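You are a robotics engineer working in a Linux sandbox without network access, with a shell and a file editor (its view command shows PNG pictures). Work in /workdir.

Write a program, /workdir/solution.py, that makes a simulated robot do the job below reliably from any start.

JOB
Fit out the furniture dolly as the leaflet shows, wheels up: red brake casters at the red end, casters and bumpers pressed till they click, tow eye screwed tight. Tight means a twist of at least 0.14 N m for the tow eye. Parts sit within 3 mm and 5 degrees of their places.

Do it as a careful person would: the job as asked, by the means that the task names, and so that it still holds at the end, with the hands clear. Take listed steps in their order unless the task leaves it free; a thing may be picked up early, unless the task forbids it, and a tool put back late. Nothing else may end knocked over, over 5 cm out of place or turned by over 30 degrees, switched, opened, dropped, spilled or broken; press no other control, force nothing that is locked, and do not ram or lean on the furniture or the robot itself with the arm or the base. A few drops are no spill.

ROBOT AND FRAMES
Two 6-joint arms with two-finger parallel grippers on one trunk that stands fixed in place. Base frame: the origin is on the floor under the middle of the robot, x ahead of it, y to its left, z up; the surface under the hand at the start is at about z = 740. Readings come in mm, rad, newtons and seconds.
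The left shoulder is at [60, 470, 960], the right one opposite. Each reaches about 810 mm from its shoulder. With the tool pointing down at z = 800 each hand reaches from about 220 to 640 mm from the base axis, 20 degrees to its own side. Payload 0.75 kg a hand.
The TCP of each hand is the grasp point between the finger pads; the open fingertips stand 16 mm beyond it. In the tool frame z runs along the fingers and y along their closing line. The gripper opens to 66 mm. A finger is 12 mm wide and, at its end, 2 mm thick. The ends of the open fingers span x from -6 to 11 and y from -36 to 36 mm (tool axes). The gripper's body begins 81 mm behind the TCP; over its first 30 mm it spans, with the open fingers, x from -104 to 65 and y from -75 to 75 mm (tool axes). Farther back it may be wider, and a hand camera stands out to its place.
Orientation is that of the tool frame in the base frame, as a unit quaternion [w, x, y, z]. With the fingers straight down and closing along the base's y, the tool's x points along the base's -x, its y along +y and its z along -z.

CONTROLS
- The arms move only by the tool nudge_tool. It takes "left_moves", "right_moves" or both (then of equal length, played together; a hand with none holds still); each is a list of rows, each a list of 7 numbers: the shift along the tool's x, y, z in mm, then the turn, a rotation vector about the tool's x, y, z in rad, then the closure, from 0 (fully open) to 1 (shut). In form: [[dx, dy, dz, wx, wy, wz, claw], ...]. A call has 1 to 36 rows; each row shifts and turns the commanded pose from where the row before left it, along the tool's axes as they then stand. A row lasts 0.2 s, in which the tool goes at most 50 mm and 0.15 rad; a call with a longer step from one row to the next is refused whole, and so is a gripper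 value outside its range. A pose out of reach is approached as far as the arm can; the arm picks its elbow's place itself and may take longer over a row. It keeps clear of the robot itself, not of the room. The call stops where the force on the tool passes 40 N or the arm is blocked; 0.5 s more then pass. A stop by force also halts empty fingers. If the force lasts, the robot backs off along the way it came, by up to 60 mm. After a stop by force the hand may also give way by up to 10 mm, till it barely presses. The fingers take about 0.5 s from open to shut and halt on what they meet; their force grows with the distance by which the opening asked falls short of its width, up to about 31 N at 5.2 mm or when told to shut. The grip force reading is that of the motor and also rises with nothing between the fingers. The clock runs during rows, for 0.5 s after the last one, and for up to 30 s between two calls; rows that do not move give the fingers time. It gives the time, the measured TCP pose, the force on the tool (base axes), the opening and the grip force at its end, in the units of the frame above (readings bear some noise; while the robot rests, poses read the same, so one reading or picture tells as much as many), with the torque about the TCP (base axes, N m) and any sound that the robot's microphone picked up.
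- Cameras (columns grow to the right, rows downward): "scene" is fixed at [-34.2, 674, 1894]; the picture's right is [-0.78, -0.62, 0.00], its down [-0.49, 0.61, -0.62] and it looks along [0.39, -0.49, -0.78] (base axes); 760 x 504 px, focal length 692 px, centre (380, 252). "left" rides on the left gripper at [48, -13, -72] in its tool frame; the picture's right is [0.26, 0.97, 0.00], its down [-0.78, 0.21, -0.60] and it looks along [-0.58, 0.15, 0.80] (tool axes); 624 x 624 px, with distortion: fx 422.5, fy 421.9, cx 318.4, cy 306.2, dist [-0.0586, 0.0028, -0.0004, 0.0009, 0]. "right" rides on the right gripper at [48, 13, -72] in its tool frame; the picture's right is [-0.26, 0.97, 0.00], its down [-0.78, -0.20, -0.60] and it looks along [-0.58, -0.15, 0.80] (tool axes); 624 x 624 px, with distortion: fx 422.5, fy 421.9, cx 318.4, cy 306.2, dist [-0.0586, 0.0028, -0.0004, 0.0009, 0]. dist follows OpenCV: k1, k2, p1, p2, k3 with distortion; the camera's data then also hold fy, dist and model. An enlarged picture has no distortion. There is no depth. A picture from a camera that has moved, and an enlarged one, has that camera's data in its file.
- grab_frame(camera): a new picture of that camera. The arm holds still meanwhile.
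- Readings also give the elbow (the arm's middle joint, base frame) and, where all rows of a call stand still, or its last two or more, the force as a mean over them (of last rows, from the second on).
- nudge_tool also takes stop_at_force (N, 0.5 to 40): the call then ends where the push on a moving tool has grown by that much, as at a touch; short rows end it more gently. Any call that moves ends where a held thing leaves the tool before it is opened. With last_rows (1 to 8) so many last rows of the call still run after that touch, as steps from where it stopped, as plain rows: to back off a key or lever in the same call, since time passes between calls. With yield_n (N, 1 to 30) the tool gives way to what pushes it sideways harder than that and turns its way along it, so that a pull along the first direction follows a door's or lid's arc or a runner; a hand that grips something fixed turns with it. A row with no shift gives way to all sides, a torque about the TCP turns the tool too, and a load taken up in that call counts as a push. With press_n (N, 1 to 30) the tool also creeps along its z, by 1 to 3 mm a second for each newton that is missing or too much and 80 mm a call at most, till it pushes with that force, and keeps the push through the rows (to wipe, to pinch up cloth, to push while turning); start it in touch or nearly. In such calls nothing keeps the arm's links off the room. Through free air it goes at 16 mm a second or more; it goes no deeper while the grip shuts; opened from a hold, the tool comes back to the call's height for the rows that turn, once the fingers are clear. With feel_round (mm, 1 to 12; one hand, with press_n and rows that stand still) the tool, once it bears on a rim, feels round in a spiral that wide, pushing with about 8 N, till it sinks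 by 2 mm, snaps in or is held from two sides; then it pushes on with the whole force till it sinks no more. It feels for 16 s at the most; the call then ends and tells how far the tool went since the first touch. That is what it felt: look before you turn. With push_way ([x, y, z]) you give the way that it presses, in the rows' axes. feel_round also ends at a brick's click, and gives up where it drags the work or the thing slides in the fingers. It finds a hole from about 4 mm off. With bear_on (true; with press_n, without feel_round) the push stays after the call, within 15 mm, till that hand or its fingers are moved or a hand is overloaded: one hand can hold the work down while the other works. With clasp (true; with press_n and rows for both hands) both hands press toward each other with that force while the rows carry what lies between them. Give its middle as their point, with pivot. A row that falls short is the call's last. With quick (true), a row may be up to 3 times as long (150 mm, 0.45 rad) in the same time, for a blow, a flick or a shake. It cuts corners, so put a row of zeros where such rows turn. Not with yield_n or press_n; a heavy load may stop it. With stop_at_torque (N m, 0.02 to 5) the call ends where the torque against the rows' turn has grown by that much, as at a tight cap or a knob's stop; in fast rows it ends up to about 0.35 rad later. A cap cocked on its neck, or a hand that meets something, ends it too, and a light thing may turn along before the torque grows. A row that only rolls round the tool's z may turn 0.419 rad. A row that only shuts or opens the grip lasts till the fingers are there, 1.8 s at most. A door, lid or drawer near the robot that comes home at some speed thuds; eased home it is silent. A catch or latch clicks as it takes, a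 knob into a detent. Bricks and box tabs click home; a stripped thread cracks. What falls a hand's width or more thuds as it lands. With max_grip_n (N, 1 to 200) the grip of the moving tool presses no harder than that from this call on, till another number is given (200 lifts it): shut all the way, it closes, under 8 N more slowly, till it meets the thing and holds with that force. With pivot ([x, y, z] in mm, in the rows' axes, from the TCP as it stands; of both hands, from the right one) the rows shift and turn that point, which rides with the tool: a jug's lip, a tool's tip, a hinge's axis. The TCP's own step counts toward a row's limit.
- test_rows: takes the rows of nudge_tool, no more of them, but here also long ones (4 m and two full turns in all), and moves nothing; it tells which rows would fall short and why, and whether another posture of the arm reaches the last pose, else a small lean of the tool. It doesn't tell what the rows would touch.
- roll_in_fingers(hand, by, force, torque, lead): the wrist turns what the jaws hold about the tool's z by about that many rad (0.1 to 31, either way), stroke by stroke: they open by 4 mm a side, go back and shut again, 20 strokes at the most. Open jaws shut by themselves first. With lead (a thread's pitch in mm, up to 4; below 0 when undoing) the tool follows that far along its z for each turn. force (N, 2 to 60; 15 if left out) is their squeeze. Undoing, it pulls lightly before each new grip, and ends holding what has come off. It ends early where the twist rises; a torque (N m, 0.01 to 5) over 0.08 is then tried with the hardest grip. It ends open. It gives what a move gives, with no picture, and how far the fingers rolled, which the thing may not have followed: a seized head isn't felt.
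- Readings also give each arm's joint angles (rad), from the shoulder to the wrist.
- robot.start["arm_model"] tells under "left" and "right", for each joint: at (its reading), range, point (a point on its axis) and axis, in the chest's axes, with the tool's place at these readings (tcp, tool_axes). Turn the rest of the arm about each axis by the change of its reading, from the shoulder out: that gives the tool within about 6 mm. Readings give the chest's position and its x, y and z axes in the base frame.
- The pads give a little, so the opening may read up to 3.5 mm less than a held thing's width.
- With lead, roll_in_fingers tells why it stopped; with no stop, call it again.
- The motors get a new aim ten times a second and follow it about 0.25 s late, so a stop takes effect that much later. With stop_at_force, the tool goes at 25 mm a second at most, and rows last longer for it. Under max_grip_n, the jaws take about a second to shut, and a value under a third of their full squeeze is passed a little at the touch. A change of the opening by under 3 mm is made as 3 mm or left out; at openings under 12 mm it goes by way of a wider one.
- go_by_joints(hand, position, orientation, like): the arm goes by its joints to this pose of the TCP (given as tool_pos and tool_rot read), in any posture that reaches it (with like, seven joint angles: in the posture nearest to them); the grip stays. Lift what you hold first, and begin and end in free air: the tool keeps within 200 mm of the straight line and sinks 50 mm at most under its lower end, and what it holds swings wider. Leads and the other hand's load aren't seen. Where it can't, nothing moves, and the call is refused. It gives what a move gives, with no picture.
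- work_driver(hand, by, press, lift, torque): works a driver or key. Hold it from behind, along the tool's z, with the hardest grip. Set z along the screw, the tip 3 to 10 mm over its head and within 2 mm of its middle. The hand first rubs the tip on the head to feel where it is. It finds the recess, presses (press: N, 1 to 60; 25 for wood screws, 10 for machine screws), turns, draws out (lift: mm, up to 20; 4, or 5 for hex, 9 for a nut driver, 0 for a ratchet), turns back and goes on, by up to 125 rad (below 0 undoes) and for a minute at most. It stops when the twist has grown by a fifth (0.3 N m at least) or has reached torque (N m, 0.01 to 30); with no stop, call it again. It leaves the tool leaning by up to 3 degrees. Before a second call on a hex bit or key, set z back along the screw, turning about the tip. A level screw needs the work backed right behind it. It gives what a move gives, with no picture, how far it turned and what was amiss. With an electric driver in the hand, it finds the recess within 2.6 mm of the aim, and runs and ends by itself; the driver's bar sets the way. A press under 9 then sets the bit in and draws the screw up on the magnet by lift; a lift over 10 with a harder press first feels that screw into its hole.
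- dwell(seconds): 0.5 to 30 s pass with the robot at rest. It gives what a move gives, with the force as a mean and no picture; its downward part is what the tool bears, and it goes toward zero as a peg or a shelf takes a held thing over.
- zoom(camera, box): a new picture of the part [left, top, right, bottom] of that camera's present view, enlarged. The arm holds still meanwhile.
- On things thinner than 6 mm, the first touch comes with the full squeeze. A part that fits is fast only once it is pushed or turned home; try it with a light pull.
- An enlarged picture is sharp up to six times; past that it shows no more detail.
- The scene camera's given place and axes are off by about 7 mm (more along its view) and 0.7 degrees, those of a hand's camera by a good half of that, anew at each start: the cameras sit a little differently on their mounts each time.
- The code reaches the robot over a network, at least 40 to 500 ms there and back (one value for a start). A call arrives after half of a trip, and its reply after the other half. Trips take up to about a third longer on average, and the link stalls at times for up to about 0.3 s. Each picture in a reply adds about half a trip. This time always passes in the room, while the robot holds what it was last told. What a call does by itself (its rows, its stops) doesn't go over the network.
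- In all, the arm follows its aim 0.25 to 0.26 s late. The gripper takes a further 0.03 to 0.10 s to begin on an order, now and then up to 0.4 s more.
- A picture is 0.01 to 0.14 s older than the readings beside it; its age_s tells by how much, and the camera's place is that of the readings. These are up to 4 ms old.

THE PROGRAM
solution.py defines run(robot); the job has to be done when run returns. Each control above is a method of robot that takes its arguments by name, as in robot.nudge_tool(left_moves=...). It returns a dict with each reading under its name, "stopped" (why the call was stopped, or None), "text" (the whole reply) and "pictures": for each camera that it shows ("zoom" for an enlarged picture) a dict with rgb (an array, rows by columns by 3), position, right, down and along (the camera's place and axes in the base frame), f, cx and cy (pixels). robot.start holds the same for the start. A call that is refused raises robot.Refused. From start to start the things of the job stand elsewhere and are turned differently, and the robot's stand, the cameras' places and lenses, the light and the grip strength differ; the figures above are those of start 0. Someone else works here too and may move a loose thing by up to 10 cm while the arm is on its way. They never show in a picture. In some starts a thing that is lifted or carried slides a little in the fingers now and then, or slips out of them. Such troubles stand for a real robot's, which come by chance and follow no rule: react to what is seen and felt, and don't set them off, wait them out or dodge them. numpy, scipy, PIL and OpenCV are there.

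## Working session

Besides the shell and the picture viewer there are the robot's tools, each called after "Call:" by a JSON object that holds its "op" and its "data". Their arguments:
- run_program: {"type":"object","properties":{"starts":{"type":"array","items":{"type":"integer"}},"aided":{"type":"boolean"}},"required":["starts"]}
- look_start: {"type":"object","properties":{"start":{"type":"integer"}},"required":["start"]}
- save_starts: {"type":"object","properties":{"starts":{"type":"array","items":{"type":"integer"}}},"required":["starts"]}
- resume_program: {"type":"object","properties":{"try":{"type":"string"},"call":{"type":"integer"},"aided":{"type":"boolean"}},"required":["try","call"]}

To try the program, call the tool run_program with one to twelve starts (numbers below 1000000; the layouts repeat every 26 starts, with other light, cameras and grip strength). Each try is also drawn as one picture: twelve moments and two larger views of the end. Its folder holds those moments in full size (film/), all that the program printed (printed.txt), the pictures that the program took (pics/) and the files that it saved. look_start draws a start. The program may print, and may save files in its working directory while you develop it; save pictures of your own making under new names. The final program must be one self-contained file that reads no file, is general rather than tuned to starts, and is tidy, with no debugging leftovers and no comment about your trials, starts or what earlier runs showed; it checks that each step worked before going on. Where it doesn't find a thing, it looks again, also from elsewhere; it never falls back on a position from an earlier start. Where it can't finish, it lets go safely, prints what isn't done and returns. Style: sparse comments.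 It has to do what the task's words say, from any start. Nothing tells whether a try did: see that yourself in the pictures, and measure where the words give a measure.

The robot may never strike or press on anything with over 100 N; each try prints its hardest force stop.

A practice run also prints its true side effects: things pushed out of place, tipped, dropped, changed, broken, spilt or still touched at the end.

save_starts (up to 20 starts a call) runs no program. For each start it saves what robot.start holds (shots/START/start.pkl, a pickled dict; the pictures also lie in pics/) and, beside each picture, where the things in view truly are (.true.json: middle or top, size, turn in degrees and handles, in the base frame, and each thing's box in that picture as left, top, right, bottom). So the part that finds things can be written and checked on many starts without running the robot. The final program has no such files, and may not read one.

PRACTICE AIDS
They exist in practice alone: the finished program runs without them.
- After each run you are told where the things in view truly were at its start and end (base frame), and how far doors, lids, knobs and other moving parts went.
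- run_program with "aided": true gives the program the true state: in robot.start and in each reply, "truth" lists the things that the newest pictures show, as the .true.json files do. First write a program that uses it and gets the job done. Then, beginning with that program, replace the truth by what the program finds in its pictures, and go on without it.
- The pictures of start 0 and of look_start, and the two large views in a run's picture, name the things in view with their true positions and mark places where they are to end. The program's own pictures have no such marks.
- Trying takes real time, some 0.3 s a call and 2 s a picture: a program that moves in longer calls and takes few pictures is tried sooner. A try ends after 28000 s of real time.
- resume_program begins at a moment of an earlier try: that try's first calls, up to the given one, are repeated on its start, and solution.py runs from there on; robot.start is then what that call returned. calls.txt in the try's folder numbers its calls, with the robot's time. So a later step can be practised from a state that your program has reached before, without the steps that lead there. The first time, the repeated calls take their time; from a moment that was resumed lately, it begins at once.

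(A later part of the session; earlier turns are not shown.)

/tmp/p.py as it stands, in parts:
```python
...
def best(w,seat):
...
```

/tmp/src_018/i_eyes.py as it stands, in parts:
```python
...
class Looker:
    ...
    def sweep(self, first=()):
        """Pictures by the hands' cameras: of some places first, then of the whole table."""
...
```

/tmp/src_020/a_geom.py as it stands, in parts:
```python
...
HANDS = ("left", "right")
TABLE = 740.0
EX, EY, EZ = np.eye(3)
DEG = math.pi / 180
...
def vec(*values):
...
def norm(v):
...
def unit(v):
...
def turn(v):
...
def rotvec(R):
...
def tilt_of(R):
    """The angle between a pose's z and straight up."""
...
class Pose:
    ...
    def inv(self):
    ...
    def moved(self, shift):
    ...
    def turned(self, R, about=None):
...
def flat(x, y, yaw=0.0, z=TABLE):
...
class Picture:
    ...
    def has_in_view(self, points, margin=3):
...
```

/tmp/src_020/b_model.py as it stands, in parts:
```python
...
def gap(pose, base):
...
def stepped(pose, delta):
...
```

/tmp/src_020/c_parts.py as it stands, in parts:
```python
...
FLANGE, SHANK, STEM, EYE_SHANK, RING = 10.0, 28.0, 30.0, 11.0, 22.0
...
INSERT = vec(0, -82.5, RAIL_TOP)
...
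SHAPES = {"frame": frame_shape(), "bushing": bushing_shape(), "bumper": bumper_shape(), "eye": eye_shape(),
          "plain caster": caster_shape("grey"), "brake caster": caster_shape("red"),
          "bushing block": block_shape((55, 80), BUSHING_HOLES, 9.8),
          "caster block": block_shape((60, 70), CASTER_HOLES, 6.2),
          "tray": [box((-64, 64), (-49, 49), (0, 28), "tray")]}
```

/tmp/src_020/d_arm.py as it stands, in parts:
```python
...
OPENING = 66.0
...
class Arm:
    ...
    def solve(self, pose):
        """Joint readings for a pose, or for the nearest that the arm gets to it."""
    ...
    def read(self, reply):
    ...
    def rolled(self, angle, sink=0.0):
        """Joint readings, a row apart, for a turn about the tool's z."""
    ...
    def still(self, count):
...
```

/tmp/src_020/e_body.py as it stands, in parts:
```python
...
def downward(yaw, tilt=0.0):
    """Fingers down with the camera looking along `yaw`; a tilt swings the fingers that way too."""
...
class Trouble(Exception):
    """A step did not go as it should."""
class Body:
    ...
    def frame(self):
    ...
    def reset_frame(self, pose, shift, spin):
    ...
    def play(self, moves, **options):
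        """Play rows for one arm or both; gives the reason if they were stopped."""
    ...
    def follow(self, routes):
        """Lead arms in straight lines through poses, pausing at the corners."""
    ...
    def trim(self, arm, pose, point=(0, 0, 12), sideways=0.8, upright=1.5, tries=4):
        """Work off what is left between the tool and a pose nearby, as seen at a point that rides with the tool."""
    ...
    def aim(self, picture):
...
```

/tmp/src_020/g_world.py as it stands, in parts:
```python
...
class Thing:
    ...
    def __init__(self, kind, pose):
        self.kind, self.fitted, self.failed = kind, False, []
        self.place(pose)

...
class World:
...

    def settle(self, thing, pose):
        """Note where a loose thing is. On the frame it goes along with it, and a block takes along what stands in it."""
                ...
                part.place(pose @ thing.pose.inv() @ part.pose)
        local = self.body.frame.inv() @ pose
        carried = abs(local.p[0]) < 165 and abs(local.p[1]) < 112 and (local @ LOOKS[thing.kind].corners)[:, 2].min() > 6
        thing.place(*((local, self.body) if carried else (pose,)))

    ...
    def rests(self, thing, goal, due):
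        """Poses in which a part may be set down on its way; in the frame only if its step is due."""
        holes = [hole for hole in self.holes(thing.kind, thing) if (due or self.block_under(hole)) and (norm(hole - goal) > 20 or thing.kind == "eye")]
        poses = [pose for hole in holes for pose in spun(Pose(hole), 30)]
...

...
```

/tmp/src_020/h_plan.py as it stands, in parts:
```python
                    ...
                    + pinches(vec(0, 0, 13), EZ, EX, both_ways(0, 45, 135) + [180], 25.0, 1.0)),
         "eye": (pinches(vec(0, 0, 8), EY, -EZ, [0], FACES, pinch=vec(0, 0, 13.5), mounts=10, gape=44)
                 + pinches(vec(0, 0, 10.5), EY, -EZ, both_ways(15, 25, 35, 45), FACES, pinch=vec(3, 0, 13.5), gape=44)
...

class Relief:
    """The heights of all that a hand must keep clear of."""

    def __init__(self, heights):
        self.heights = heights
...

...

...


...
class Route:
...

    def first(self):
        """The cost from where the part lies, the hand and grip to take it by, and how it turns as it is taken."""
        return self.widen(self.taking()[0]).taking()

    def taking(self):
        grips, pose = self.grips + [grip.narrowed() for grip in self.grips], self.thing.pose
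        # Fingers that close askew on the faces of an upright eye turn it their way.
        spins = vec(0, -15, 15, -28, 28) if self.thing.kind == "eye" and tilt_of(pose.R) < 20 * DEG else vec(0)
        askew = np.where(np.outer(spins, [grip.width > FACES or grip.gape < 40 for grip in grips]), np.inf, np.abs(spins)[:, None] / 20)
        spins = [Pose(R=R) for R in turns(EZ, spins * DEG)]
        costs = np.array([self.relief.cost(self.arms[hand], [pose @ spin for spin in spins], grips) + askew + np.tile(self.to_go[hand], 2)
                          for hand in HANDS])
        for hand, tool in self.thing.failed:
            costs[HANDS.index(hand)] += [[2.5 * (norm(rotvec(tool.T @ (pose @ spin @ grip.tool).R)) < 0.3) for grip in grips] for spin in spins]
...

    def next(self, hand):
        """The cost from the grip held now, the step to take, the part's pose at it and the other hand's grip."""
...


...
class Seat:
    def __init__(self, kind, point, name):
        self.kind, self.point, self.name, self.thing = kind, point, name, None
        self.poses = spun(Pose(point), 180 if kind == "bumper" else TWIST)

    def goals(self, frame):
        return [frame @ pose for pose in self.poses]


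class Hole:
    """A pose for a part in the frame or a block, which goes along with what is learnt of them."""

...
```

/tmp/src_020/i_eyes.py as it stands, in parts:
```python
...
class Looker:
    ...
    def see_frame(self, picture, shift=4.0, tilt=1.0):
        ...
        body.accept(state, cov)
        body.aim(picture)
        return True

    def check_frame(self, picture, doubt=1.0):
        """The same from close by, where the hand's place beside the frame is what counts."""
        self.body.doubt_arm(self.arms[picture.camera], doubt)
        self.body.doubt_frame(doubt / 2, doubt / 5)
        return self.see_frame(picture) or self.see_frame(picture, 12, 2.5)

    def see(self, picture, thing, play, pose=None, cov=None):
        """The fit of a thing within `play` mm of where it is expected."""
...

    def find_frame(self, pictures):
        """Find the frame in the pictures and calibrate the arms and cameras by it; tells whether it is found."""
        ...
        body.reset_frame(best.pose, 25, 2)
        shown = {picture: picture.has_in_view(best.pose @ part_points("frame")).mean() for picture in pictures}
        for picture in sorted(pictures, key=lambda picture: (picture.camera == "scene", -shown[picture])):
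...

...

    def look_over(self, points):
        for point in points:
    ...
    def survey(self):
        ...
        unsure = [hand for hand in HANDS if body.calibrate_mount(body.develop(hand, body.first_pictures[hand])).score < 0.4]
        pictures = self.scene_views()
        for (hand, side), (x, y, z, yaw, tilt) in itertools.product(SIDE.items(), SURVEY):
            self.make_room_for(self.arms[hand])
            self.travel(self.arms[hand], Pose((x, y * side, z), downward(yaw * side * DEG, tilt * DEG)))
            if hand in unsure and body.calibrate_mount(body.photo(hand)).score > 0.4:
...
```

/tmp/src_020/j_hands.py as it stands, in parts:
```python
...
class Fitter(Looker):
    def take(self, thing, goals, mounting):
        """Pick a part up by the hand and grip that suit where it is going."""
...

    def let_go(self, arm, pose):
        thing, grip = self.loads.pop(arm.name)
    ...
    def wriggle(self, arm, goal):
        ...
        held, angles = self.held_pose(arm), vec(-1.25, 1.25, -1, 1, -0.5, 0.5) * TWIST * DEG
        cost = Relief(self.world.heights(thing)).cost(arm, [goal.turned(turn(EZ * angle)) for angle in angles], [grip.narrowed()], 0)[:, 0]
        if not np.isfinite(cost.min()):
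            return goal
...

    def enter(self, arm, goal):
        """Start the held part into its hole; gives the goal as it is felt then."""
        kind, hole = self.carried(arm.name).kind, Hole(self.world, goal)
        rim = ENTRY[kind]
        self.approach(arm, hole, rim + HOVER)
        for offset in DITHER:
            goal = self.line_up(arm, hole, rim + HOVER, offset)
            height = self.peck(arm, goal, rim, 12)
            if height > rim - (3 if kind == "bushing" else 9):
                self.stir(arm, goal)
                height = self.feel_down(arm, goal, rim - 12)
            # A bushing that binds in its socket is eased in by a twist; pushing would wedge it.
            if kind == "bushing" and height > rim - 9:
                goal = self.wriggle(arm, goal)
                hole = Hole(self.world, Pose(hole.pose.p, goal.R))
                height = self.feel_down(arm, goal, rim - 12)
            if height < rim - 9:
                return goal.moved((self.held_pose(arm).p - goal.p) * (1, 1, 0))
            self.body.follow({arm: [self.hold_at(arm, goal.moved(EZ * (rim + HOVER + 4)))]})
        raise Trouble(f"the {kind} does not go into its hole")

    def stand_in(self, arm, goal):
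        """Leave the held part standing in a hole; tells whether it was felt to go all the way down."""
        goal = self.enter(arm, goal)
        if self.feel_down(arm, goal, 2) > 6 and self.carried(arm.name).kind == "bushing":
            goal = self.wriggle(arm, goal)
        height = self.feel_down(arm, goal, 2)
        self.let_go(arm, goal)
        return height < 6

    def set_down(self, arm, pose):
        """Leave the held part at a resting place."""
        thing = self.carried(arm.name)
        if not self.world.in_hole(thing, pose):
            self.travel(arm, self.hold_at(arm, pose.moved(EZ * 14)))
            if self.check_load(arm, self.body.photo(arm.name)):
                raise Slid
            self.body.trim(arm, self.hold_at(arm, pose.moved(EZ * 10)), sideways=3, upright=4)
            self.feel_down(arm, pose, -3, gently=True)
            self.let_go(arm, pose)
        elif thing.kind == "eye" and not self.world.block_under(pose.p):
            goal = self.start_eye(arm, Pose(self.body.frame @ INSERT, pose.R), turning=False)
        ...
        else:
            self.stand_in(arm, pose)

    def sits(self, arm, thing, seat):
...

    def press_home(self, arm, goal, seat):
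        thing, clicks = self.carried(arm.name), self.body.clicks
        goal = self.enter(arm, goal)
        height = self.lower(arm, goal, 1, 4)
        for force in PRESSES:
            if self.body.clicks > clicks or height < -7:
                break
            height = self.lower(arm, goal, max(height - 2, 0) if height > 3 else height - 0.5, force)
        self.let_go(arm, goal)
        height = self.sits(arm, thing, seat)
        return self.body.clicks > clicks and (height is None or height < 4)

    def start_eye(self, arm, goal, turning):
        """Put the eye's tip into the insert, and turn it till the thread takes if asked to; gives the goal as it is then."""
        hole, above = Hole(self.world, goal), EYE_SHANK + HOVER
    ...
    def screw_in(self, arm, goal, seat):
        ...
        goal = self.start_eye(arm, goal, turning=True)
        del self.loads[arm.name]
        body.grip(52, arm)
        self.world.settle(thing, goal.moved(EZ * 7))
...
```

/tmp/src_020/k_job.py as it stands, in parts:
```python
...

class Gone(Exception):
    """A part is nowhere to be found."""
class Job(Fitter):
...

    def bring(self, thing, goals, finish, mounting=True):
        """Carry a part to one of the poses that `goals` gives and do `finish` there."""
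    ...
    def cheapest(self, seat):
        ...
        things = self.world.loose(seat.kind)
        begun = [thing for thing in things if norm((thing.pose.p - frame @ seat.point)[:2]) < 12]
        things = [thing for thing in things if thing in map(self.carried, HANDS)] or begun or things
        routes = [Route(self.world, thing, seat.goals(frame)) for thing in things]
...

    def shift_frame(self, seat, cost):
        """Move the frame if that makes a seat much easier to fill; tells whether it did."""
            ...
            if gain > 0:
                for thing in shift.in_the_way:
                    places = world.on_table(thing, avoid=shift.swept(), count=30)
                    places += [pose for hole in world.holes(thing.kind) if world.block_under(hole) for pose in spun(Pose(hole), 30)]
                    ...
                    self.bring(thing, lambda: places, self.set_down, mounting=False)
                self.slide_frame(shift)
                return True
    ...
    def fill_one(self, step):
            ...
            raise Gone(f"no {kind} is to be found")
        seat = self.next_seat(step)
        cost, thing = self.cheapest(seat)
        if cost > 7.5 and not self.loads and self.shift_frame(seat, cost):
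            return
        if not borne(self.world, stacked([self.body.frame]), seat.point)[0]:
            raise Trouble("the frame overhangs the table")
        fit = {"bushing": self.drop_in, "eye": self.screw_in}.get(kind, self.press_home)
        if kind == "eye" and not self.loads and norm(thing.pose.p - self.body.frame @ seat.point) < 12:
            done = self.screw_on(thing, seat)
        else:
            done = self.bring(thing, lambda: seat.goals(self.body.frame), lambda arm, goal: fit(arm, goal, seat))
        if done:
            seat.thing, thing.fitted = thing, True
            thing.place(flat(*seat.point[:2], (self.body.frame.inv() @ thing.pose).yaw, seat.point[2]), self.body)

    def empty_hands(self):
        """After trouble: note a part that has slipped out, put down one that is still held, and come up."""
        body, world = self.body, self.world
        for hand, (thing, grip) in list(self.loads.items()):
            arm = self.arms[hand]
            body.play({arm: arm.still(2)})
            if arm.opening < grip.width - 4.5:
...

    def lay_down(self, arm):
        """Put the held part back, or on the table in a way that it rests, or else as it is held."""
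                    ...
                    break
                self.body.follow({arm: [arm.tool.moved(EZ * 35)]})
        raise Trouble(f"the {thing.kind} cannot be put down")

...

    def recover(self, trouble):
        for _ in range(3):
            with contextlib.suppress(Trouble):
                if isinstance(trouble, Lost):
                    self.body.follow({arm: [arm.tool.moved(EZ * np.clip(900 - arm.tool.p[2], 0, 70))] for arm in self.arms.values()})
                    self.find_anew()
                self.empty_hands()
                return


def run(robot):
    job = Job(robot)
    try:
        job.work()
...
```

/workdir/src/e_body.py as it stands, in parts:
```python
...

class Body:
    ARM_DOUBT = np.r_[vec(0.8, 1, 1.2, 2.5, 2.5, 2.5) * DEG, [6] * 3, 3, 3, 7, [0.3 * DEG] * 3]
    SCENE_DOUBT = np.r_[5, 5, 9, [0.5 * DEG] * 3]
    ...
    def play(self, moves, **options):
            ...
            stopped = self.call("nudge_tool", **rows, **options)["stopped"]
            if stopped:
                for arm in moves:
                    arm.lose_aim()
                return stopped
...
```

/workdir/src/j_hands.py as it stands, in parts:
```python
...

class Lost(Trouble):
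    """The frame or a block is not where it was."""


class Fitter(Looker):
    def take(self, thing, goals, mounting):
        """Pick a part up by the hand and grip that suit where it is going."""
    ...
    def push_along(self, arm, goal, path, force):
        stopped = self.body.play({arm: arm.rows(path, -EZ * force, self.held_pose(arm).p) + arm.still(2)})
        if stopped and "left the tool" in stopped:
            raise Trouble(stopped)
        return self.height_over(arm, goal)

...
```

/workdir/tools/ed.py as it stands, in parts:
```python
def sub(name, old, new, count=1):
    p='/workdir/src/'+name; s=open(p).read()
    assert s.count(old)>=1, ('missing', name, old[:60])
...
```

```bash
cd /workdir; cat > tools/eye.py <<'EOF'
exec(open('/workdir/tools/rp.py').read())
import re
for run in sys.argv[1:]:
    L=getlog(run); on=False; out=''; last=''
    for l in open(f'/workdir/runs/{run}/trace.txt'):
        m=re.match(r'\s*(\d+)\s+\d+\s+(.*)',l)
        if not m: continue
        n,t=int(m[1]),m[2]
        if t.startswith('=== fill'): eye='eye' in t
        if t.startswith('approach') and eye: on=True; hand=t.split()[1]; out+=f'\n{run[-2:]} {n} {hand}:'
        elif t.startswith(('tighten','!!','take','===')): on=False
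        elif on and t.startswith(('lower','stir','turned')):
            T=L[n][2].get('truth',[]); F=[x for x in T if x['name']=='dolly frame']; B=[x for x in T if x['name']=='tow eye']
            if not F or not B: continue
            hole=flat(*F[0]['centre'][:2],F[0]['yaw']*DEG)@INSERT; b=B[0]
            o=unit((hole-vec(60,470 if hand=='L' else -470,0))*(1,1,0)); d=b['centre']-hole; dep=807-b['centre'][2]
            f=re.search(r'F \[\s*(\S+)\s+(\S+)\s+(\S+?)\s*\]',t); g=re.search(r'rad (\S+) tan (\S+) h (\S+)',t)
            if t.startswith('lower') and float(t.split()[2])>13: last=f'\n     ({d@o:.1f},{d@np.cross(EZ,o):.1f}) read({g[1]},{g[2]}) t{b["tilt"]} |'; continue
            out+=last+' '+{'s':'S','t':'W'}.get(t[0],'')+f'{dep:.0f}'+(f'/{b["tilt"]}' if b['tilt']>1 else '')+'*'*(float(f[3])>7)+f'[{d@o:.0f},{d@np.cross(EZ,o):.0f}]'; last=''
    print(out)
EOF
python tools/eye.py 020_start78 020_start80 020_start86 020_start89 018_start29 018_start30 018_start32 | grep -v '^$' | cut -c1-150; sed -n '/^class Hole/,$p' src/h_plan.py
```

```text
78 151 L:
     (11.1,5.5) read(-0.8,0.8) t1 | 0*[14,2] 0*[14,3] 0*[14,3]
     (0.5,0.5) read(0.2,1.2) t1 | 0*[1,-4] 0*[1,-4] 0*[1,-4] W4*[-1,0] W5*[-0,-0]
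80 96 L:
     (-9.4,-8.5) read(-0.4,0.1) t1 | 0*[-9,-9] 0*[-9,-9] 0*[-8,-9]
     (-1.8,-2.0) read(-2.0,-1.5) t2 | 0*[3,-1] 0*[3,-1] 0*[3,-1] W0/2*[1,1] W0*[2,5]
     (-0.0,2.1) read(-0.3,3.2) t0 | 0*[1,1] 0*[1,1] 0*[2,1] W0*[1,1] W0*[2,3]
     (1.8,-1.6) read(-1.8,-1.5) t6 | 1/9*[3,-0] 1/9*[3,-0] 1/9*[3,-0] W4*[-0,1] W5*[0,-0]
86 108 L:
     (8.3,-6.3) read(-0.6,1.4) t1 | 0*[10,-8] 0*[11,-7] 0*[11,-7]
     (-0.8,-0.0) read(-1.1,-0.3) t1 | 4*[1,0] 4*[1,0] 4*[1,0] W4*[-1,-0] W5*[1,0]
89 118 L:
     (8.8,-5.0) read(-1.8,-0.3) t1 | 0*[10,-6] 0*[11,-5] 0*[12,-6]
     (-1.3,1.4) read(-0.7,0.2) t1 | 4*[-0,-1] 4*[-0,-1] 4*[-0,-1] W4*[-2,1] W5*[-1,1]
29 91 L:
     (5.8,-6.8) read(-2.8,0.9) t0 | 0*[8,-8] 0*[9,-8] 0/4*[11,-8]
     (-0.8,0.7) read(-1.5,0.0) t5 | 1/5*[1,1] 1/7*[1,-0] 1/7[1,1] W4*[-0,-0] W5[1,-0]
30 111 L:
     (-8.0,4.1) read(1.4,-1.0) t1 | 0[-9,6] 0[-9,6] 0[-8,6]
     (0.5,-1.3) read(-1.1,-1.1) t2 | 4*[0,0] 4*[0,0] 4[0,0] W4*[-0,1] W5*[0,0]
32 132 L:
     (4.4,12.4) read(-0.1,0.4) t1 | 0/7*[7,12] 0/8[6,11] 0/8*[6,11]
     (-0.0,0.6) read(-0.0,0.3) t8 | 1/8*[1,1] 1/9*[1,1] 1/9*[2,0] W4*[-0,1] W5[-0,1]
class Hole:
    """A pose for a part in the frame or a block, which goes along with what is learnt of them."""

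    def __init__(self, world, pose):
        self.body, self.block = world.body, world.block_under(pose.p)
        self.local = self.carrier.inv() @ pose

    @property
    def carrier(self):
        return flat(*self.block.pose.p[:2], self.block.pose.yaw, self.block.pose.p[2]) if self.block else self.body.frame

    @property
    def pose(self):
        return self.carrier @ self.local


def leaflet_steps():
    """The seats to fill, step by step."""
    ends = {-1: "plain", 1: "red"}
    return [[Seat("bumper", vec(PIN_X * end, 0, BAR_TOP), f"the bumper at the {ends[end]} end") for end in ends],
            [Seat("eye", INSERT, "the tow eye")],
            [Seat("bushing", socket, f"a bushing at the {ends[np.sign(socket[0])]} end") for socket in SOCKETS],
            *[[Seat(kind, socket + FLANGE * EZ, f"a {kind} at the {ends[end]} end") for socket in SOCKETS if socket[0] * end > 0]
              for end, kind in ((-1, "plain caster"), (1, "brake caster"))]]


def reach_cost(arm, seat, frames):
    """How hard it is for an arm to fill a seat at each pose of the frame, with nothing in the way."""
    grips = [grip for grip in GRIPS[seat.kind] if np.isfinite(grip.mount_cost)]
    if seat.kind == "bumper":
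        R, p = composed(frames, stacked([Pose(seat.point) @ grip.tool for grip in grips]))
        return (arm.strain(R, p + 20 * EZ) + [grip.mount_cost for grip in grips]).min(1)
    radii = np.arange(200.0, 900.0, 10)
    grips = [grip for grip in grips if abs(grip.tool.R[0, 1]) > 0.99] if seat.kind == "bushing" else grips
    yaws = (np.arange(4) * 90 + TWIST / 2) * DEG
    poses = [flat(*(arm.shoulder[:2] + (r, 0)), yaw, TABLE + seat.point[2] + 20) for r in radii for yaw in yaws]
    cost = arm.strain(*composed(stacked(poses), stacked([grip.tool for grip in grips]))) + [grip.mount_cost for grip in grips]
    places = frames[1] + frames[0] @ seat.point
    table = np.minimum(cost.reshape(len(radii), -1).min(1), TOO_HARD)
    return np.interp(np.linalg.norm((places - arm.shoulder)[:, :2], axis=1), radii, table)


RAIL_GRIPS = [grip for x in range(-105, 106, 35) for y in (-82.5, 82.5)
              for grip in pinches(vec(x, y, RAIL_TOP - 8), EY, -EZ, both_ways(0, 16, 32, 44), 54.0, 0.5 * (abs(x) > 80))]
FOOTPRINT = vec(170, 110)


def frame_stack(places):
    return turns(EZ, places[..., 2]), np.concatenate([places[..., :2], np.full(places.shape[:-1] + (1,), TABLE)], -1)


def room_beside(places, points):
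    """How far points lie outside the frame at each of its places (x, y, yaw)."""
    R, p = frame_stack(places)
    local = (points - p[..., None, :2]) @ R[..., :2, :2]
    return (np.abs(local) - FOOTPRINT).max(-1).min(-1)


def borne(world, frames, point):
    """Whether the table is right under this point of the frame."""
    return (frames[1] + frames[0] @ point)[..., 0] > world.front + 12


class Shift:
    """A slide of the frame along a path, the parts that lie in its way and the hands' grips on its rails."""

    def __init__(self, path, in_the_way):
        self.path, self.in_the_way, self.grips = [flat(*place) for place in path], in_the_way, {}

    def swept(self):
        return widened(heights_of([([box(*zip(-FOOTPRINT, FOOTPRINT), (0, 1), "wood")], pose) for pose in self.path]), 12) > TABLE

    def find_grips(self, world):
        scene = [(SHAPES[thing.kind], thing.pose) for thing in world.things if not thing.body and thing not in self.in_the_way]
        around = Relief(np.maximum(heights_of(scene), world.backdrop()))
        carried = Relief(heights_of(world.scene()[:1] + [(SHAPES[thing.kind], thing.pose) for thing in world.things if thing.body]))
        carried.levels[0] = [(heights - 20 * (heights < TABLE + RAIL_TOP), price) for heights, price in carried.levels[0]]
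        costs = {hand: np.maximum(around.cost(arm, self.path[::3], RAIL_GRIPS).max(0), carried.cost(arm, self.path[:1], RAIL_GRIPS)[0])
                 for hand, arm in world.body.arms.items()}
        options = {hand: [k for k in np.argsort(costs[hand])[:30] if costs[hand][k] < 6] for hand in HANDS}
        if not all(options.values()):
            return np.inf
        left, right = ([RAIL_GRIPS[k] for k in options[hand]] for hand in HANDS)
        apart = np.array([[(self.path[0].R @ (a.tool @ PINCH - b.tool @ PINCH)) for b in right] for a in left])
        total = costs["left"][options["left"], None] + costs["right"][options["right"]] + clashes(left, right) * 3
        total += np.where(apart[..., 1] > 100, np.maximum(200 - np.linalg.norm(apart, axis=2), 0) / 40, np.inf)
        a, b = np.unravel_index(total.argmin(), total.shape)
        self.grips = {"left": left[a], "right": right[b]}
        return total.min()


def shifts_for(world, seat, later):
    """Slides of the frame that bring a seat into reach, and the later ones too if may be; the best first."""
    here, arms = world.body.state[Body.SLOTS["frame"]], world.body.arms
    moves = np.array(list(itertools.product(np.arange(-225, 81, 15), np.arange(-180, 181, 15), np.arange(-42, 43, 7) * DEG)))
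    places = here + moves
    frames = frame_stack(places)
    margin = 35 * np.abs(np.sin(places[:, 2]))
    steady = np.all([borne(world, (frames[0], frames[1] - margin[:, None] * EX), vec(x, 0, 0)) for x in (-100, 100)], 0)
    keep = steady & borne(world, frames, seat.point) & (places[:, 0] < max(here[0] + 1, 480))
    moves, places = moves[keep], places[keep]
    frames = frame_stack(places)

    def need(seat):
        parts = [thing.pose.p for thing in world.loose(seat.kind)]
        price = 3 * RELAY if seat.kind == "eye" else RELAY
        detour = {hand: price * all(norm(point - arm.shoulder) > 740 for point in parts) for hand, arm in arms.items()}
        cost = np.min([reach_cost(arm, seat, frames) + detour[hand] for hand, arm in arms.items()], 0)
        return np.where(borne(world, frames, seat.point), cost, np.inf)

    cost = 1.5 * need(seat) + sum(np.minimum(need(other), 9) * (0.7 if other.kind in ("bumper", "eye") else 0.35) for other in later)
    cost += np.linalg.norm(moves * (1, 1, 200), axis=1) / 120 + 4 * (np.abs(wrap(places[:, 2] - world.first_yaw)) > 28.5 * DEG)
    keep = np.argsort(cost)[:2500]
    keep = keep[cost[keep] < 2 * TOO_HARD]
    # The frame goes straight, or first toward the robot and then sideways and round.
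    share = np.linspace(0, 1, 7)[:, None]
    legs = np.array([np.tile(share, 3), np.clip(np.hstack([2 * share, 2 * share - 1, 2 * share - 1]), 0, 1)])
    paths = (here + moves[keep, None, None] * legs).reshape(-1, len(share), 3)
    cost = (cost[keep, None] + (0, 0.3)).ravel()
    blocking = {}
    for thing in world.things:
        if not thing.body and norm(thing.pose.p[:2] - here[:2]) < 520:
            points = (thing.pose @ part_points(thing.kind))[:, :2]
            points = points if thing.kind in FIXTURES else points[ConvexHull(points).vertices]
            room = room_beside(paths, points)
            blocking[thing] = room.min(1) < min(10, room[0, 0] - 1)
            cost += np.where(blocking[thing], RELAY if thing.kind in ("bushing", "bumper") else np.inf, 0)
    offered = []
    for k in np.argsort(cost):
        if np.isfinite(cost[k]) and all(norm((paths[k, -1] - place) * (1, 1, 200)) > 32 for place in offered):
            offered.append(paths[k, -1])
            yield Shift(paths[k], [thing for thing in blocking if blocking[thing][k]])
```

```bash
cd /workdir
cat tools/ed.py; cat > /tmp/e1.py <<'EOF'
exec(open('/workdir/tools/ed.py').read())
S='/workdir/src/'
def F(k): return [f for f in __import__('os').listdir(S) if f.startswith(k+'_')][0]
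# --- Lost, stops
sub(F('e'),'''class Body:
''','''class Lost(Trouble):
    """The frame or a block is not where it was, or the hand has met something unforeseen."""


class Body:
''')
sub(F('e'),'''        if stopped:
            raise Trouble(stopped)
        for arm in routes:''','''        if stopped:
            raise (Trouble if "left the tool" in stopped else Lost)(stopped)
        for arm in routes:''')
sub(F('j'),'''class Lost(Trouble):
    """The frame or a block is not where it was."""


''','')
sub(F('j'),'''        if stopped and "left the tool" in stopped:
            raise Trouble(stopped)
''','''        if stopped and (force < PRESSES[0] or "left the tool" in stopped):
            raise (Trouble if "left the tool" in stopped else Lost)(stopped)
''')
# --- frame by consensus, sweep
between(F('i'),'    def find_frame(self, pictures):','        shown = {picture:','''    def sweep(self, unsure=()):
        """Pictures of the whole table by all cameras; a hand whose camera's mount is unsure calibrates it on the way."""
        pictures, unsure = self.scene_views(), set(unsure)
        for (hand, side), (x, y, z, yaw, tilt) in itertools.product(SIDE.items(), SURVEY):
            self.make_room_for(self.arms[hand])
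            self.travel(self.arms[hand], Pose((x, y * side, max(z, 990 * (hand in self.loads))), downward(yaw * side * DEG, tilt * DEG)))
            if hand in unsure and self.body.calibrate_mount(self.body.photo(hand)).score > 0.4:
                unsure.remove(hand)
            pictures.append(self.body.photo(hand))
        return pictures

    def find_frame(self, pictures):
        """Find the frame where most of the pictures agree, and calibrate the arms and cameras by it."""
        body = self.body
        fits = [fit for picture in pictures for fit in Evidence(picture, []).search("frame", self.world.inside, 2)]
        groups = [[other for other in fits if norm(gap(other.pose, fit.pose) * (1, 1, 1, 230, 230, 230)) < 70] for fit in fits]
        group = max(groups, key=lambda group: sum(fit.rank for fit in group), default=[])
        if all(quality("frame", fit) < 0.55 for fit in group):
            raise Lost("the frame is nowhere to be seen")
        mean = np.average([gap(fit.pose, group[0].pose) for fit in group], 0, [fit.rank ** 2 for fit in group])
        body.reset_frame(stepped(group[0].pose, mean), 25, 2)
''')
between(F('i'),'''            body.aim(picture)
        return True

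    def find_anew''','    def look_over(','''            body.aim(picture)

    def find_anew(self):
        """Look the table over again for the frame and what may have been pushed aside."""
        pictures = self.sweep()
        self.find_frame(pictures)
        for picture in pictures:
            self.review(picture)

''')
between(F('i'),'''        pictures = self.scene_views()
        for (hand, side), (x, y, z, yaw, tilt) in itertools.product(SIDE.items(), SURVEY):
            self.make_room_for(self.arms[hand])
            self.travel(self.arms[hand], Pose((x, y * side, z), d''','        world.first_yaw','''        pictures = self.sweep(unsure)
        self.find_frame(pictures)
''')
EOF
python /tmp/e1.py; sed -n '/def sweep/,/def look_over/p;/def survey/,/def check_load/p' src/i_eyes.py
```

```text
def sub(name, old, new, count=1):
    p='/workdir/src/'+name; s=open(p).read()
    assert s.count(old)>=1, ('missing', name, old[:60])
    assert count!=1 or s.count(old)==1, ('many', name, old[:60])
    open(p,'w').write(s.replace(old,new))
def between(name, a, b, new):
    p='/workdir/src/'+name; s=open(p).read(); i=s.index(a); j=s.index(b,i+1) if b else len(s)
    open(p,'w').write(s[:i]+new+s[j:])
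    def sweep(self, unsure=()):
        """Pictures of the whole table by all cameras; a hand whose camera's mount is unsure calibrates it on the way."""
        pictures, unsure = self.scene_views(), set(unsure)
        for (hand, side), (x, y, z, yaw, tilt) in itertools.product(SIDE.items(), SURVEY):
            self.make_room_for(self.arms[hand])
            self.travel(self.arms[hand], Pose((x, y * side, max(z, 990 * (hand in self.loads))), downward(yaw * side * DEG, tilt * DEG)))
            if hand in unsure and self.body.calibrate_mount(self.body.photo(hand)).score > 0.4:
                unsure.remove(hand)
            pictures.append(self.body.photo(hand))
        return pictures

    def find_frame(self, pictures):
        """Find the frame where most of the pictures agree, and calibrate the arms and cameras by it."""
        body = self.body
        fits = [fit for picture in pictures for fit in Evidence(picture, []).search("frame", self.world.inside, 2)]
        groups = [[other for other in fits if norm(gap(other.pose, fit.pose) * (1, 1, 1, 230, 230, 230)) < 70] for fit in fits]
        group = max(groups, key=lambda group: sum(fit.rank for fit in group), default=[])
        if all(quality("frame", fit) < 0.55 for fit in group):
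            raise Lost("the frame is nowhere to be seen")
        mean = np.average([gap(fit.pose, group[0].pose) for fit in group], 0, [fit.rank ** 2 for fit in group])
        body.reset_frame(stepped(group[0].pose, mean), 25, 2)
        shown = {picture: picture.has_in_view(best.pose @ part_points("frame")).mean() for picture in pictures}
        for picture in sorted(pictures, key=lambda picture: (picture.camera == "scene", -shown[picture])):
            if shown[picture] > 0.15:
                body.aim(picture)
                doubt = (10, 0.8) if picture.camera == "scene" else (10, 4) if self.calibrated[picture.camera] < 2 else (6, 2.5)
                self.calibrated[picture.camera] += self.see_frame(picture, *doubt)
        for picture in pictures:
            body.aim(picture)

    def find_anew(self):
        """Look the table over again for the frame and what may have been pushed aside."""
        pictures = self.sweep()
        self.find_frame(pictures)
        for picture in pictures:
            self.review(picture)

    def look_over(self, points):
    def survey(self):
        """Look the table over with all cameras, calibrate them and the arms by the frame, and find all the things."""
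        body, world = self.body, self.world
        unsure = [hand for hand in HANDS if body.calibrate_mount(body.develop(hand, body.first_pictures[hand])).score < 0.4]
        pictures = self.sweep(unsure)
        self.find_frame(pictures)
        world.first_yaw = body.frame.yaw
        views, pool = [picture for picture in pictures[1:] if self.calibrated[picture.camera]], []
        self.gather(views, views, pool, FIXTURES[:1], FIXTURES[1:], PLAIN)
        world.map_table(views, 130)
        self.gather(views, views, pool, FAINT)
        world.leeway = np.inf
        self.search(PARTS, views, pool)
        world.map_table(views, 70)

    def check_load(self, arm, picture):
```

```bash
cd /workdir; cat > /tmp/e2.py <<'EOF'
exec(open('/workdir/tools/ed.py').read())
I,J,K,H,G='i_eyes.py','j_hands.py','k_job.py','h_plan.py','g_world.py'
sub(I,'has_in_view(best.pose @ part_points("frame"))','has_in_view(body.frame @ part_points("frame"))')
# --- grips of the eye, no askew closing
between(H,'         "eye": (pinches(vec(0, 0, 8)','\n\n\nclass Relief','''         "eye": (pinches(-EZ * EYE_SHANK, EY, -EZ, [0], FACES, pinch=EZ * 32.5, mounts=11, gape=44)
                 + pinches(-EZ * EYE_SHANK, EY, -EZ, both_ways(5), FACES, 1.0, EZ * 33.0, mounts=11, gape=44)
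                 + pinches(-EZ * EYE_SHANK, EY, -EZ, both_ways(9), FACES, 2.2, EZ * 33.5, mounts=11, gape=44)
                 + pinches(vec(0, 0, RING), EX, -EZ, both_ways(0, 25, 42, 54, 66), 33.2, 4.0))}''')
between(H,'    def first(self):','    def next(self, hand):','''    def first(self):
        """The cost from where the part lies, and the hand and grip to take it by."""
        return self.widen(self.taking()[0]).taking()

    def taking(self):
        grips, pose = self.grips + [grip.narrowed() for grip in self.grips], self.thing.pose
        costs = np.array([self.relief.cost(self.arms[hand], [pose], grips)[0] + np.tile(self.to_go[hand], 2) for hand in HANDS])
        for hand, tool in self.thing.failed:
            costs[HANDS.index(hand)] += [2.5 * (norm(rotvec(tool.T @ (pose @ grip.tool).R)) < 0.3) for grip in grips]
        hand, grip = np.unravel_index(costs.argmin(), costs.shape)
        return costs.min(), HANDS[hand], grips[grip]

''')
sub(G,'''if (due or self.block_under(hole)) and (norm(hole - goal) > 20 or thing.kind == "eye")]''','''if (due or self.block_under(hole)) and norm(hole - goal) > 20]''')
sub(G,'''        self.kind, self.fitted, self.failed = kind, False, []
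''','''        self.kind, self.fitted, self.failed, self.home = kind, False, [], pose
''')
# --- taking
between(J,'    def take(self, thing, goals, mounting):','    def let_go(','''    def grasp(self, thing, goals, mounting):
        """Grip a part by the hand and grip that suit where it is going; gives the arm."""
        body, world = self.body, self.world
        cost, hand, grip = Route(world, thing, goals(), mounting).first()
        arm = self.arms[hand] if np.isfinite(cost) else self.nearer_arm(thing.middle)
        picture = self.overlook(arm, thing.middle, like=(thing.pose @ grip.tool).R)
        self.review(picture)
        self.confirm(picture, thing)
        cost, hand, grip = Route(world, thing, goals(), mounting).first()
        if not np.isfinite(cost):
            raise Trouble(f"the {thing.kind} cannot be reached")
        arm, target = self.arms[hand], thing.pose @ grip.tool
        self.make_room_for(arm)
        wide = Relief(world.heights(thing)).cost(arm, [thing.pose.moved(EZ * 14)], [Grip(grip.tool, OPENING)])[0, 0] < 0.4
        arm.claw = 0.0 if wide else 1 - grip.gape / OPENING
        body.follow({arm: self.way_to(arm, target.moved(EZ * 41)) + [target.moved(EZ * 16)]})
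        fit = self.see(body.photo(hand), thing, 9)
        thing.failed.append((hand, target.R))
        unmoved = fit.score > 0.4 and norm(gap(fit.pose, thing.pose) * (1, 1, 1, 30, 30, 30)) < 4.5
        if not good(thing.kind, fit) and not unmoved:
            body.follow({arm: [arm.tool.moved(EZ * 40)]})
            raise Trouble(f"the {thing.kind} is not between the fingers")
        world.settle(thing, fit.pose)
        target = thing.pose @ grip.tool
        arm.claw = 1 - grip.gape / OPENING
        body.follow({arm: [target.moved(EZ * 10), target]})
        body.trim(arm, target, PINCH, sideways=1.3)
        body.grip(0, arm)
        if abs(arm.opening - grip.width) > 3.5:
            body.grip(grip.gape, arm)
            body.follow({arm: [arm.tool.moved(EZ * 50)]})
            raise Trouble(f"the {thing.kind} was not gripped well")
        self.loads[hand] = thing, grip.slid(grip.tool @ Pose((target.inv() @ arm.tool).p * (1, 0, 1)))
        return arm

    def take(self, thing, goals, mounting):
        arm = self.grasp(thing, goals, mounting)
        self.lift(arm, ENTRY[thing.kind] + 14 if tilt_of(thing.pose.R) < 20 * DEG else 35)
        self.check_load(arm, self.body.photo(arm.name))
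        thing.failed.pop()

    def lift(self, arm, height):
        """Raise a held part. In the frame a little is tried first, and one that sticks there is let go."""
        start, thing = arm.tool, self.carried(arm.name)
        if self.world.on_frame(self.held_pose(arm).p):
            self.body.follow({arm: [start.moved(EZ * 15)]})
            if arm.tool.p[2] < start.p[2] + 6:
                self.let_go(arm, start @ self.loads[arm.name][1].tool.inv())
                raise Trouble(f"the {thing.kind} sticks")
        self.body.follow({arm: [start.moved(EZ * height)]})

''')
sub(G,'''        local = self.body.frame.inv() @ pose
        carried = abs(local.p[0]) < 165 and abs(local.p[1]) < 112 and (local @ LOOKS[thing.kind].corners)[:, 2].min() > 6
''','''        local = self.body.frame.inv() @ pose
        carried = self.on_frame(pose.p) and (local @ LOOKS[thing.kind].corners)[:, 2].min() > 6
''')
sub(G,'''    def settle(self, thing, pose):''','''    def on_frame(self, point):
        return np.all(np.abs(self.body.frame.inv() @ point)[:2] < (165, 112))

    def settle(self, thing, pose):''')
# --- bushing
sub(J,'''        cost = Relief(self.world.heights(thing)).cost(arm, [goal.turned(turn(EZ * angle)) for angle in angles], [grip.narrowed()], 0)[:, 0]
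''','''        poses = [goal.moved(EZ * 12).turned(turn(EZ * angle)) for angle in angles]
        cost = Relief(self.world.heights(thing)).cost(arm, poses, [grip.narrowed()], 0)[:, 0]
''')
between(J,'    def enter(self, arm, goal):','    def set_down(','''    def enter(self, arm, goal):
        """Start the held part into its hole, unless it is in already; gives the goal as it is felt then."""
        kind, hole, held = self.carried(arm.name).kind, Hole(self.world, goal), self.held_pose(arm)
        rim, depth = ENTRY[kind], {"bushing": 3.2, "eye": 4}.get(kind, 9)
        if norm((held.p - goal.p)[:2]) < 8 and held.p[2] < goal.p[2] + rim - depth:
            return flat(*held.p[:2], held.yaw, goal.p[2])
        self.approach(arm, hole, rim + HOVER)
        for offset in DITHER:
            goal = self.line_up(arm, hole, rim + HOVER, offset)
            height = self.peck(arm, goal, rim, depth + 3)
            # Stirring would swing the smaller parts in the fingers.
            if height > rim - depth and kind not in ("bushing", "eye"):
                self.stir(arm, goal)
                height = self.feel_down(arm, goal, rim - depth - 3)
            if height < rim - depth:
                return goal.moved((self.held_pose(arm).p - goal.p) * (1, 1, 0))
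            self.body.follow({arm: [self.hold_at(arm, goal.moved(EZ * (rim + HOVER + 4)))]})
        raise Trouble(f"the {kind} does not go into its hole")

    def ease_down(self, arm, goal):
        """Set a bushing straight by sight, and twist it where it binds, for a push would wedge it; gives the goal as it is then."""
        for _ in range(5):
            self.check_load(arm, self.body.photo(arm.name))
            held, height = self.held_pose(arm), self.height_over(arm, goal)
            goal = flat(*(held @ (-EZ * min(height + 3, SHANK)))[:2], held.yaw, goal.p[2])
            if tilt_of(held.R) > 3 * DEG:
                self.lower(arm, goal, height)
            if self.feel_down(arm, goal, 2, gently=True) < 6:
                break
            goal = self.wriggle(arm, goal)
            if self.feel_down(arm, goal, 2) < 6:
                break
        return goal

    def stand_in(self, arm, goal):
        """Leave the held part standing in a hole; tells whether it was felt to go all the way down."""
        goal = self.enter(arm, goal)
        if self.carried(arm.name).kind == "bushing":
            goal = self.ease_down(arm, goal)
        else:
            self.feel_down(arm, goal, 2)
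        height = self.height_over(arm, goal)
        self.let_go(arm, goal.moved(EZ * height * (height > 6)))
        return height < 6

''')
between(J,'''        elif thing.kind == "eye" and not self.world.block_under(pose.p):''','''        else:
            self.stand_in(arm, pose)''','')
between(J,'    def press_home(self','    def start_eye(','''    def press_home(self, arm, goal, seat):
        thing, clicks = self.carried(arm.name), self.body.clicks
        goal = self.enter(arm, goal)
        height = self.lower(arm, goal, min(self.height_over(arm, goal), 1), 4)
        for force in PRESSES:
            if self.body.clicks > clicks or height < -7:
                break
            height = self.lower(arm, goal, max(height - 2, 0) if height > 3 else height - 0.5, force)
        thing.clicked |= self.body.clicks > clicks
        self.let_go(arm, goal)
        height = self.sits(arm, thing, seat)
        return thing.clicked and (height is None or height < 5)

''')
sub(G,'''        self.kind, self.fitted, self.failed, self.home = kind, False, [], pose
''','''        self.kind, self.home, self.failed = kind, pose, []
        self.fitted = self.clicked = False
''')
between(J,'    def start_eye(self','        del self.loads[arm.name]\n        body.grip(52','''    def start_eye(self, arm, goal):
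        """Put the eye's tip into the insert and turn it till the thread takes; gives the goal as it is then."""
        hole, above = Hole(self.world, goal), EYE_SHANK + HOVER
        self.approach(arm, hole, above)
        # A touch on the rail beside the insert tells the height that the eye must sink below.
        goal = self.line_up(arm, hole, above, self.body.frame.R[:2, 0] * 12)
        rim = self.peck(arm, goal, EYE_SHANK, 9)
        for offset in DITHER:
            self.body.follow({arm: [self.hold_at(arm, pose.moved(EZ * (rim + HOVER + 4))) for pose in (goal, hole.pose)]})
            goal = self.line_up(arm, hole, rim + HOVER, offset)
            self.peck(arm, goal, rim, 5)
            for _ in range(2):
                height = self.push_along(arm, goal, arm.rolled(2.75), 2)
            goal = flat(*goal.p[:2], self.held_pose(arm).yaw, goal.p[2])
            if height < rim - 2.8:
                return goal
        raise Trouble("the eye does not go into the insert")

    def screw_in(self, arm, goal, seat):
        """Start the eye's thread, then turn it half a turn at a time until it is tight."""
        body, thing = self.body, self.carried(arm.name)
        goal = min(spun(goal, 5), key=lambda pose: abs(arm.solve(self.hold_at(arm, pose))[5] * arm.signs[5] + 2.7))
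        goal = self.start_eye(arm, goal)
''')
# --- job
sub(K,'''    def bring(self, thing, goals, finish, mounting=True):''','''    def bring(self, thing, goals, finish, mounting=True):''')
between(K,'''                for thing in shift.in_the_way:
                    places''','''                self.slide_frame(shift)''','''                self.clear_away(shift.in_the_way, shift.swept())
''')
sub(K,'''    def shift_frame(self, seat, cost):''','''    def clear_away(self, things, area):
        world = self.world
        for thing in things:
            places = world.on_table(thing, avoid=area, count=30)
            places += [pose for hole in world.holes(thing.kind) if world.block_under(hole) and not area[cells_of(hole)]
                       for pose in spun(Pose(hole), 30)]
            if not places:
                raise Trouble("there is no room on the table")
            self.bring(thing, lambda: places, self.set_down, mounting=False)

    def draw_near(self, eye):
        """Where no hand can hold the eye plumb, draw its block a little nearer by it; tells whether that was done."""
        world, shoulder = self.world, self.nearer_arm(eye.pose.p).shoulder
        block, toward = world.block_under(eye.pose.p), (shoulder - eye.pose.p) * (1, 1, 0)
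        if not block or norm(toward) < 592 or norm(block.pose.p - block.home.p) > LEEWAY - 12:
            return False
        way = unit(toward) * min(norm(toward) - 560, LEEWAY - norm(block.pose.p - block.home.p))
        swept = widened(heights_of([(SHAPES[block.kind], block.pose.moved(way * share)) for share in (0.5, 1)]), 12) > TABLE
        self.clear_away([thing for thing in world.loose("bushing", "bumper") if not thing.body and not world.block_under(thing.pose.p)
                         and swept[cells_of(thing.pose @ part_points(thing.kind))].any()], swept)

        def goals():
            """The ring ends in line with the arm, so that the fingers may lean as they take its faces."""
            poses = [eye.pose.moved(way).turned(turn(EZ * angle * DEG)) for angle in range(-75, 76, 5)]
            return [pose for pose in poses if abs(pose.R[:, 0] @ unit(way)) > math.cos(27 * DEG)]

        arm = self.grasp(eye, goals, False)
        start, poses = self.held_pose(arm), goals()
        end = poses[Relief(world.heights(eye)).cost(arm, poses, [self.loads[arm.name][1].narrowed()], 0).argmin()]
        end, grip = Pose(start.p + way, turn(EZ * (end.yaw - eye.pose.yaw)) @ start.R), self.loads[arm.name][1]
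        path = [arm.solve(start.toward(end, share) @ grip.tool) for share in np.linspace(0, 1, 17)[1:]]
        self.push_along(arm, end, path, 0)
        world.settle(block, block.pose.moved((self.held_pose(arm).p - start.p) * (1, 1, 0)))
        self.let_go(arm, flat(*eye.pose.p[:2], self.held_pose(arm).yaw, eye.pose.p[2]))
        eye.failed.clear()
        return True

    def shift_frame(self, seat, cost):''')
sub(K,'''class Gone(Exception):''','''LEEWAY = 44.0                              # mm by which a block may end out of its place


class Gone(Exception):''')
between(K,'''        seat = self.next_seat(step)
''','''        if done:''','''        seat = self.next_seat(step)
        cost, thing = self.cheapest(seat)
        if not self.loads and (kind == "eye" and self.draw_near(thing) or cost > 7.5 and self.shift_frame(seat, cost)):
            return
        if not borne(self.world, stacked([self.body.frame]), seat.point)[0]:
            raise Trouble("the frame overhangs the table")
        fit = {"bushing": self.drop_in, "eye": self.screw_in}.get(kind, self.press_home)

        def goals():
            return seat.goals(self.body.frame)

        # A part that already stands in its seat is worked on there, but taken out every third time.
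        begun = not self.loads and seat.holds(thing, self.body.frame)
        seat.tries += begun
        if begun and kind == "eye":
            done = self.screw_on(thing, seat)
        elif begun and seat.tries % 3:
            done = fit(self.grasp(thing, goals, False), goals()[0], seat)
        else:
            done = self.bring(thing, goals, lambda arm, goal: fit(arm, goal, seat))
''')
sub(K,'''        begun = [thing for thing in things if norm((thing.pose.p - frame @ seat.point)[:2]) < 12]
''','''        begun = [thing for thing in things if seat.holds(thing, frame)]
''')
sub(H,'''        self.kind, self.point, self.name, self.thing = kind, point, name, None
''','''        self.kind, self.point, self.name, self.thing, self.tries = kind, point, name, None, 0
''')
sub(H,'''        return [frame @ pose for pose in self.poses]
''','''        return [frame @ pose for pose in self.poses]

    def holds(self, thing, frame):
        return norm((thing.pose.p - frame @ self.point)[:2]) < 9 and tilt_of(thing.pose.R) < 20 * DEG
''')
between(K,'    def empty_hands(self):','    def lay_down(','''    def come_up(self):
        """After trouble: note a part that has slipped out, and raise the hands."""
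        body = self.body
        for hand, (thing, grip) in list(self.loads.items()):
            arm = self.arms[hand]
            body.play({arm: arm.still(2)})
            if arm.opening < grip.width - 4.5:
                self.last_seen = self.held_pose(arm).p * (1, 1, 0) + EZ * TABLE
                self.world.things.remove(thing)
                del self.loads[hand]
            elif arm.tool.p[2] < 870:
                self.lift(arm, 35)
        free = [arm for hand, arm in self.arms.items() if hand not in self.loads]
        body.follow({arm: [arm.tool.moved(EZ * np.clip(890 - arm.tool.p[2], 0, 60))] for arm in free})
        body.grip(OPENING, *free)

    def empty_hands(self):
        self.come_up()
        for hand in list(self.loads):
            self.lay_down(self.arms[hand])

''')
sub(K,'''                self.body.follow({arm: [arm.tool.moved(EZ * 35)]})
        raise Trouble(f"the {thing.kind} cannot be put down")''','''                self.lift(arm, 35)
        raise Trouble(f"the {thing.kind} cannot be put down")''')
between(K,'    def recover(self, trouble):','\n\ndef run(robot)','''    def recover(self, trouble):
        for _ in range(3):
            try:
                if isinstance(trouble, Lost):
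                    self.come_up()
                    self.find_anew()
                    trouble = None
                return self.empty_hands()
            except Lost as lost:
                trouble = lost
            except Trouble:
                continue
''')
EOF
python /tmp/e2.py && grep -n "spin\b" src/[hjk]_*.py | head; grep -n "def toward" -A4 src/a_geom.py;  grep -n "def yaw" -A4 src/a_geom.py; cat tools/p.py
```

```text
85:    def toward(self, other, share):
86-        step = turn(rotvec(other.R @ self.R.T) * share)
87-        return Pose(self.p + share * (other.p - self.p), step @ self.R)
88-
89-    @property
90:    def yaw(self):
91-        return heading(self.R[:, 0])
92-
93-
94-def flat(x, y, yaw=0.0, z=TABLE):
# kinematic dry run of the job's planning on the offline worlds (/tmp/worldN.pkl from tools/t2.py)
exec(open('/workdir/tools/fake.py').read())
def lean(g): return '%d%s'%(round(math.atan2(-g.tool.R[2,0],-g.tool.R[2,2])/DEG) if abs(g.tool.R[2,1])<.5 else 999,'r' if g.width==33.2 else '')
class Dry(Job):
    def __init__(s,n):
        L=readlog(f'019_start{n}')
        class R: start=start_of(f'019_start{n}',L)
        super().__init__(R); w=s.world; s.out=[]
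        things,w.front,w.left,w.clear,w.beyond,state=pickle.load(open(f'/tmp/world{n}.pkl','rb')); s.body.state[:]=state
        w.things=[Thing(k,Pose(p,R)) for k,p,R in things]; w.leeway=70; w.first_yaw=s.body.frame.yaw
    def survey(s): pass
    def search(s,*a): pass
    def make_room_for(s,a): pass
    def recover(s,t): s.out.append('TROUBLE '+str(t)); s.loads={}; s.fails=getattr(s,'fails',0)+1; assert s.fails<2, ' '.join(s.out)
    def take(s,thing,goals,mounting):
        c,h,g,spin=Route(s.world,thing,goals(),mounting).first()
        if not np.isfinite(c): raise Trouble('unreachable %s %s'%(thing.kind,thing.pose.p))
        s.loads[h]=thing,g; s.out.append('%s%s%s%s(%.1f)'%('' if mounting else 'aside:'+thing.kind[:3],h[0].upper(),lean(g),'~%.0f'%(spin.yaw/DEG) if spin.yaw else '',c))
    def set_down(s,arm,pose):
        t,g=s.loads.pop(arm.name); s.world.settle(t,pose); s.out.append('>(%d,%d,%d/%d)'%(*pose.p[:2],pose.p[2]-TABLE,tilt_of(pose.R)/DEG))
    def hand_over(s,giver,pose,taken):
        t,g=s.loads.pop(giver.name); s.loads[OTHER[giver.name]]=t,taken; s.out.append('='+OTHER[giver.name][0].upper()+lean(taken))
    def press_home(s,arm,goal,seat):
        tool=s.hold_at(arm,goal); t,g=s.loads.pop(arm.name); s.world.settle(t,goal); s.out.append('s%.0f;'%arm.angles(tool.R,tool.p)[1]); return True
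    drop_in=screw_in=press_home
    def screw_on(s,thing,seat): s.out.append('screw_on'); return True
    def slide_frame(s,shift):
        d=shift.path[-1].p-shift.path[0].p; s.out.append('SHIFT[%d,%d,%d]'%(*d[:2],(shift.path[-1].yaw-shift.path[0].yaw)/DEG)); s.body.reset_frame(shift.path[-1],1,1)
    def fill_one(s,step):
        if step[0].kind!=getattr(s,'k',0): s.k=step[0].kind; s.out.append('\n   '+s.k[:6]+':')
        super().fill_one(step)
if __name__=='__main__':
  for n in map(int,sys.argv[1:]):
    j=Dry(n); t0=time.process_time()
    try: j.work()
    except (AssertionError,Gone) as e: j.out.append('FAILED %s'%(e if isinstance(e,Gone) else ''))
    print('==',n,'layout',n%26,'cpu %.0f'%(time.process_time()-t0),' '.join(j.out),flush=True)
```

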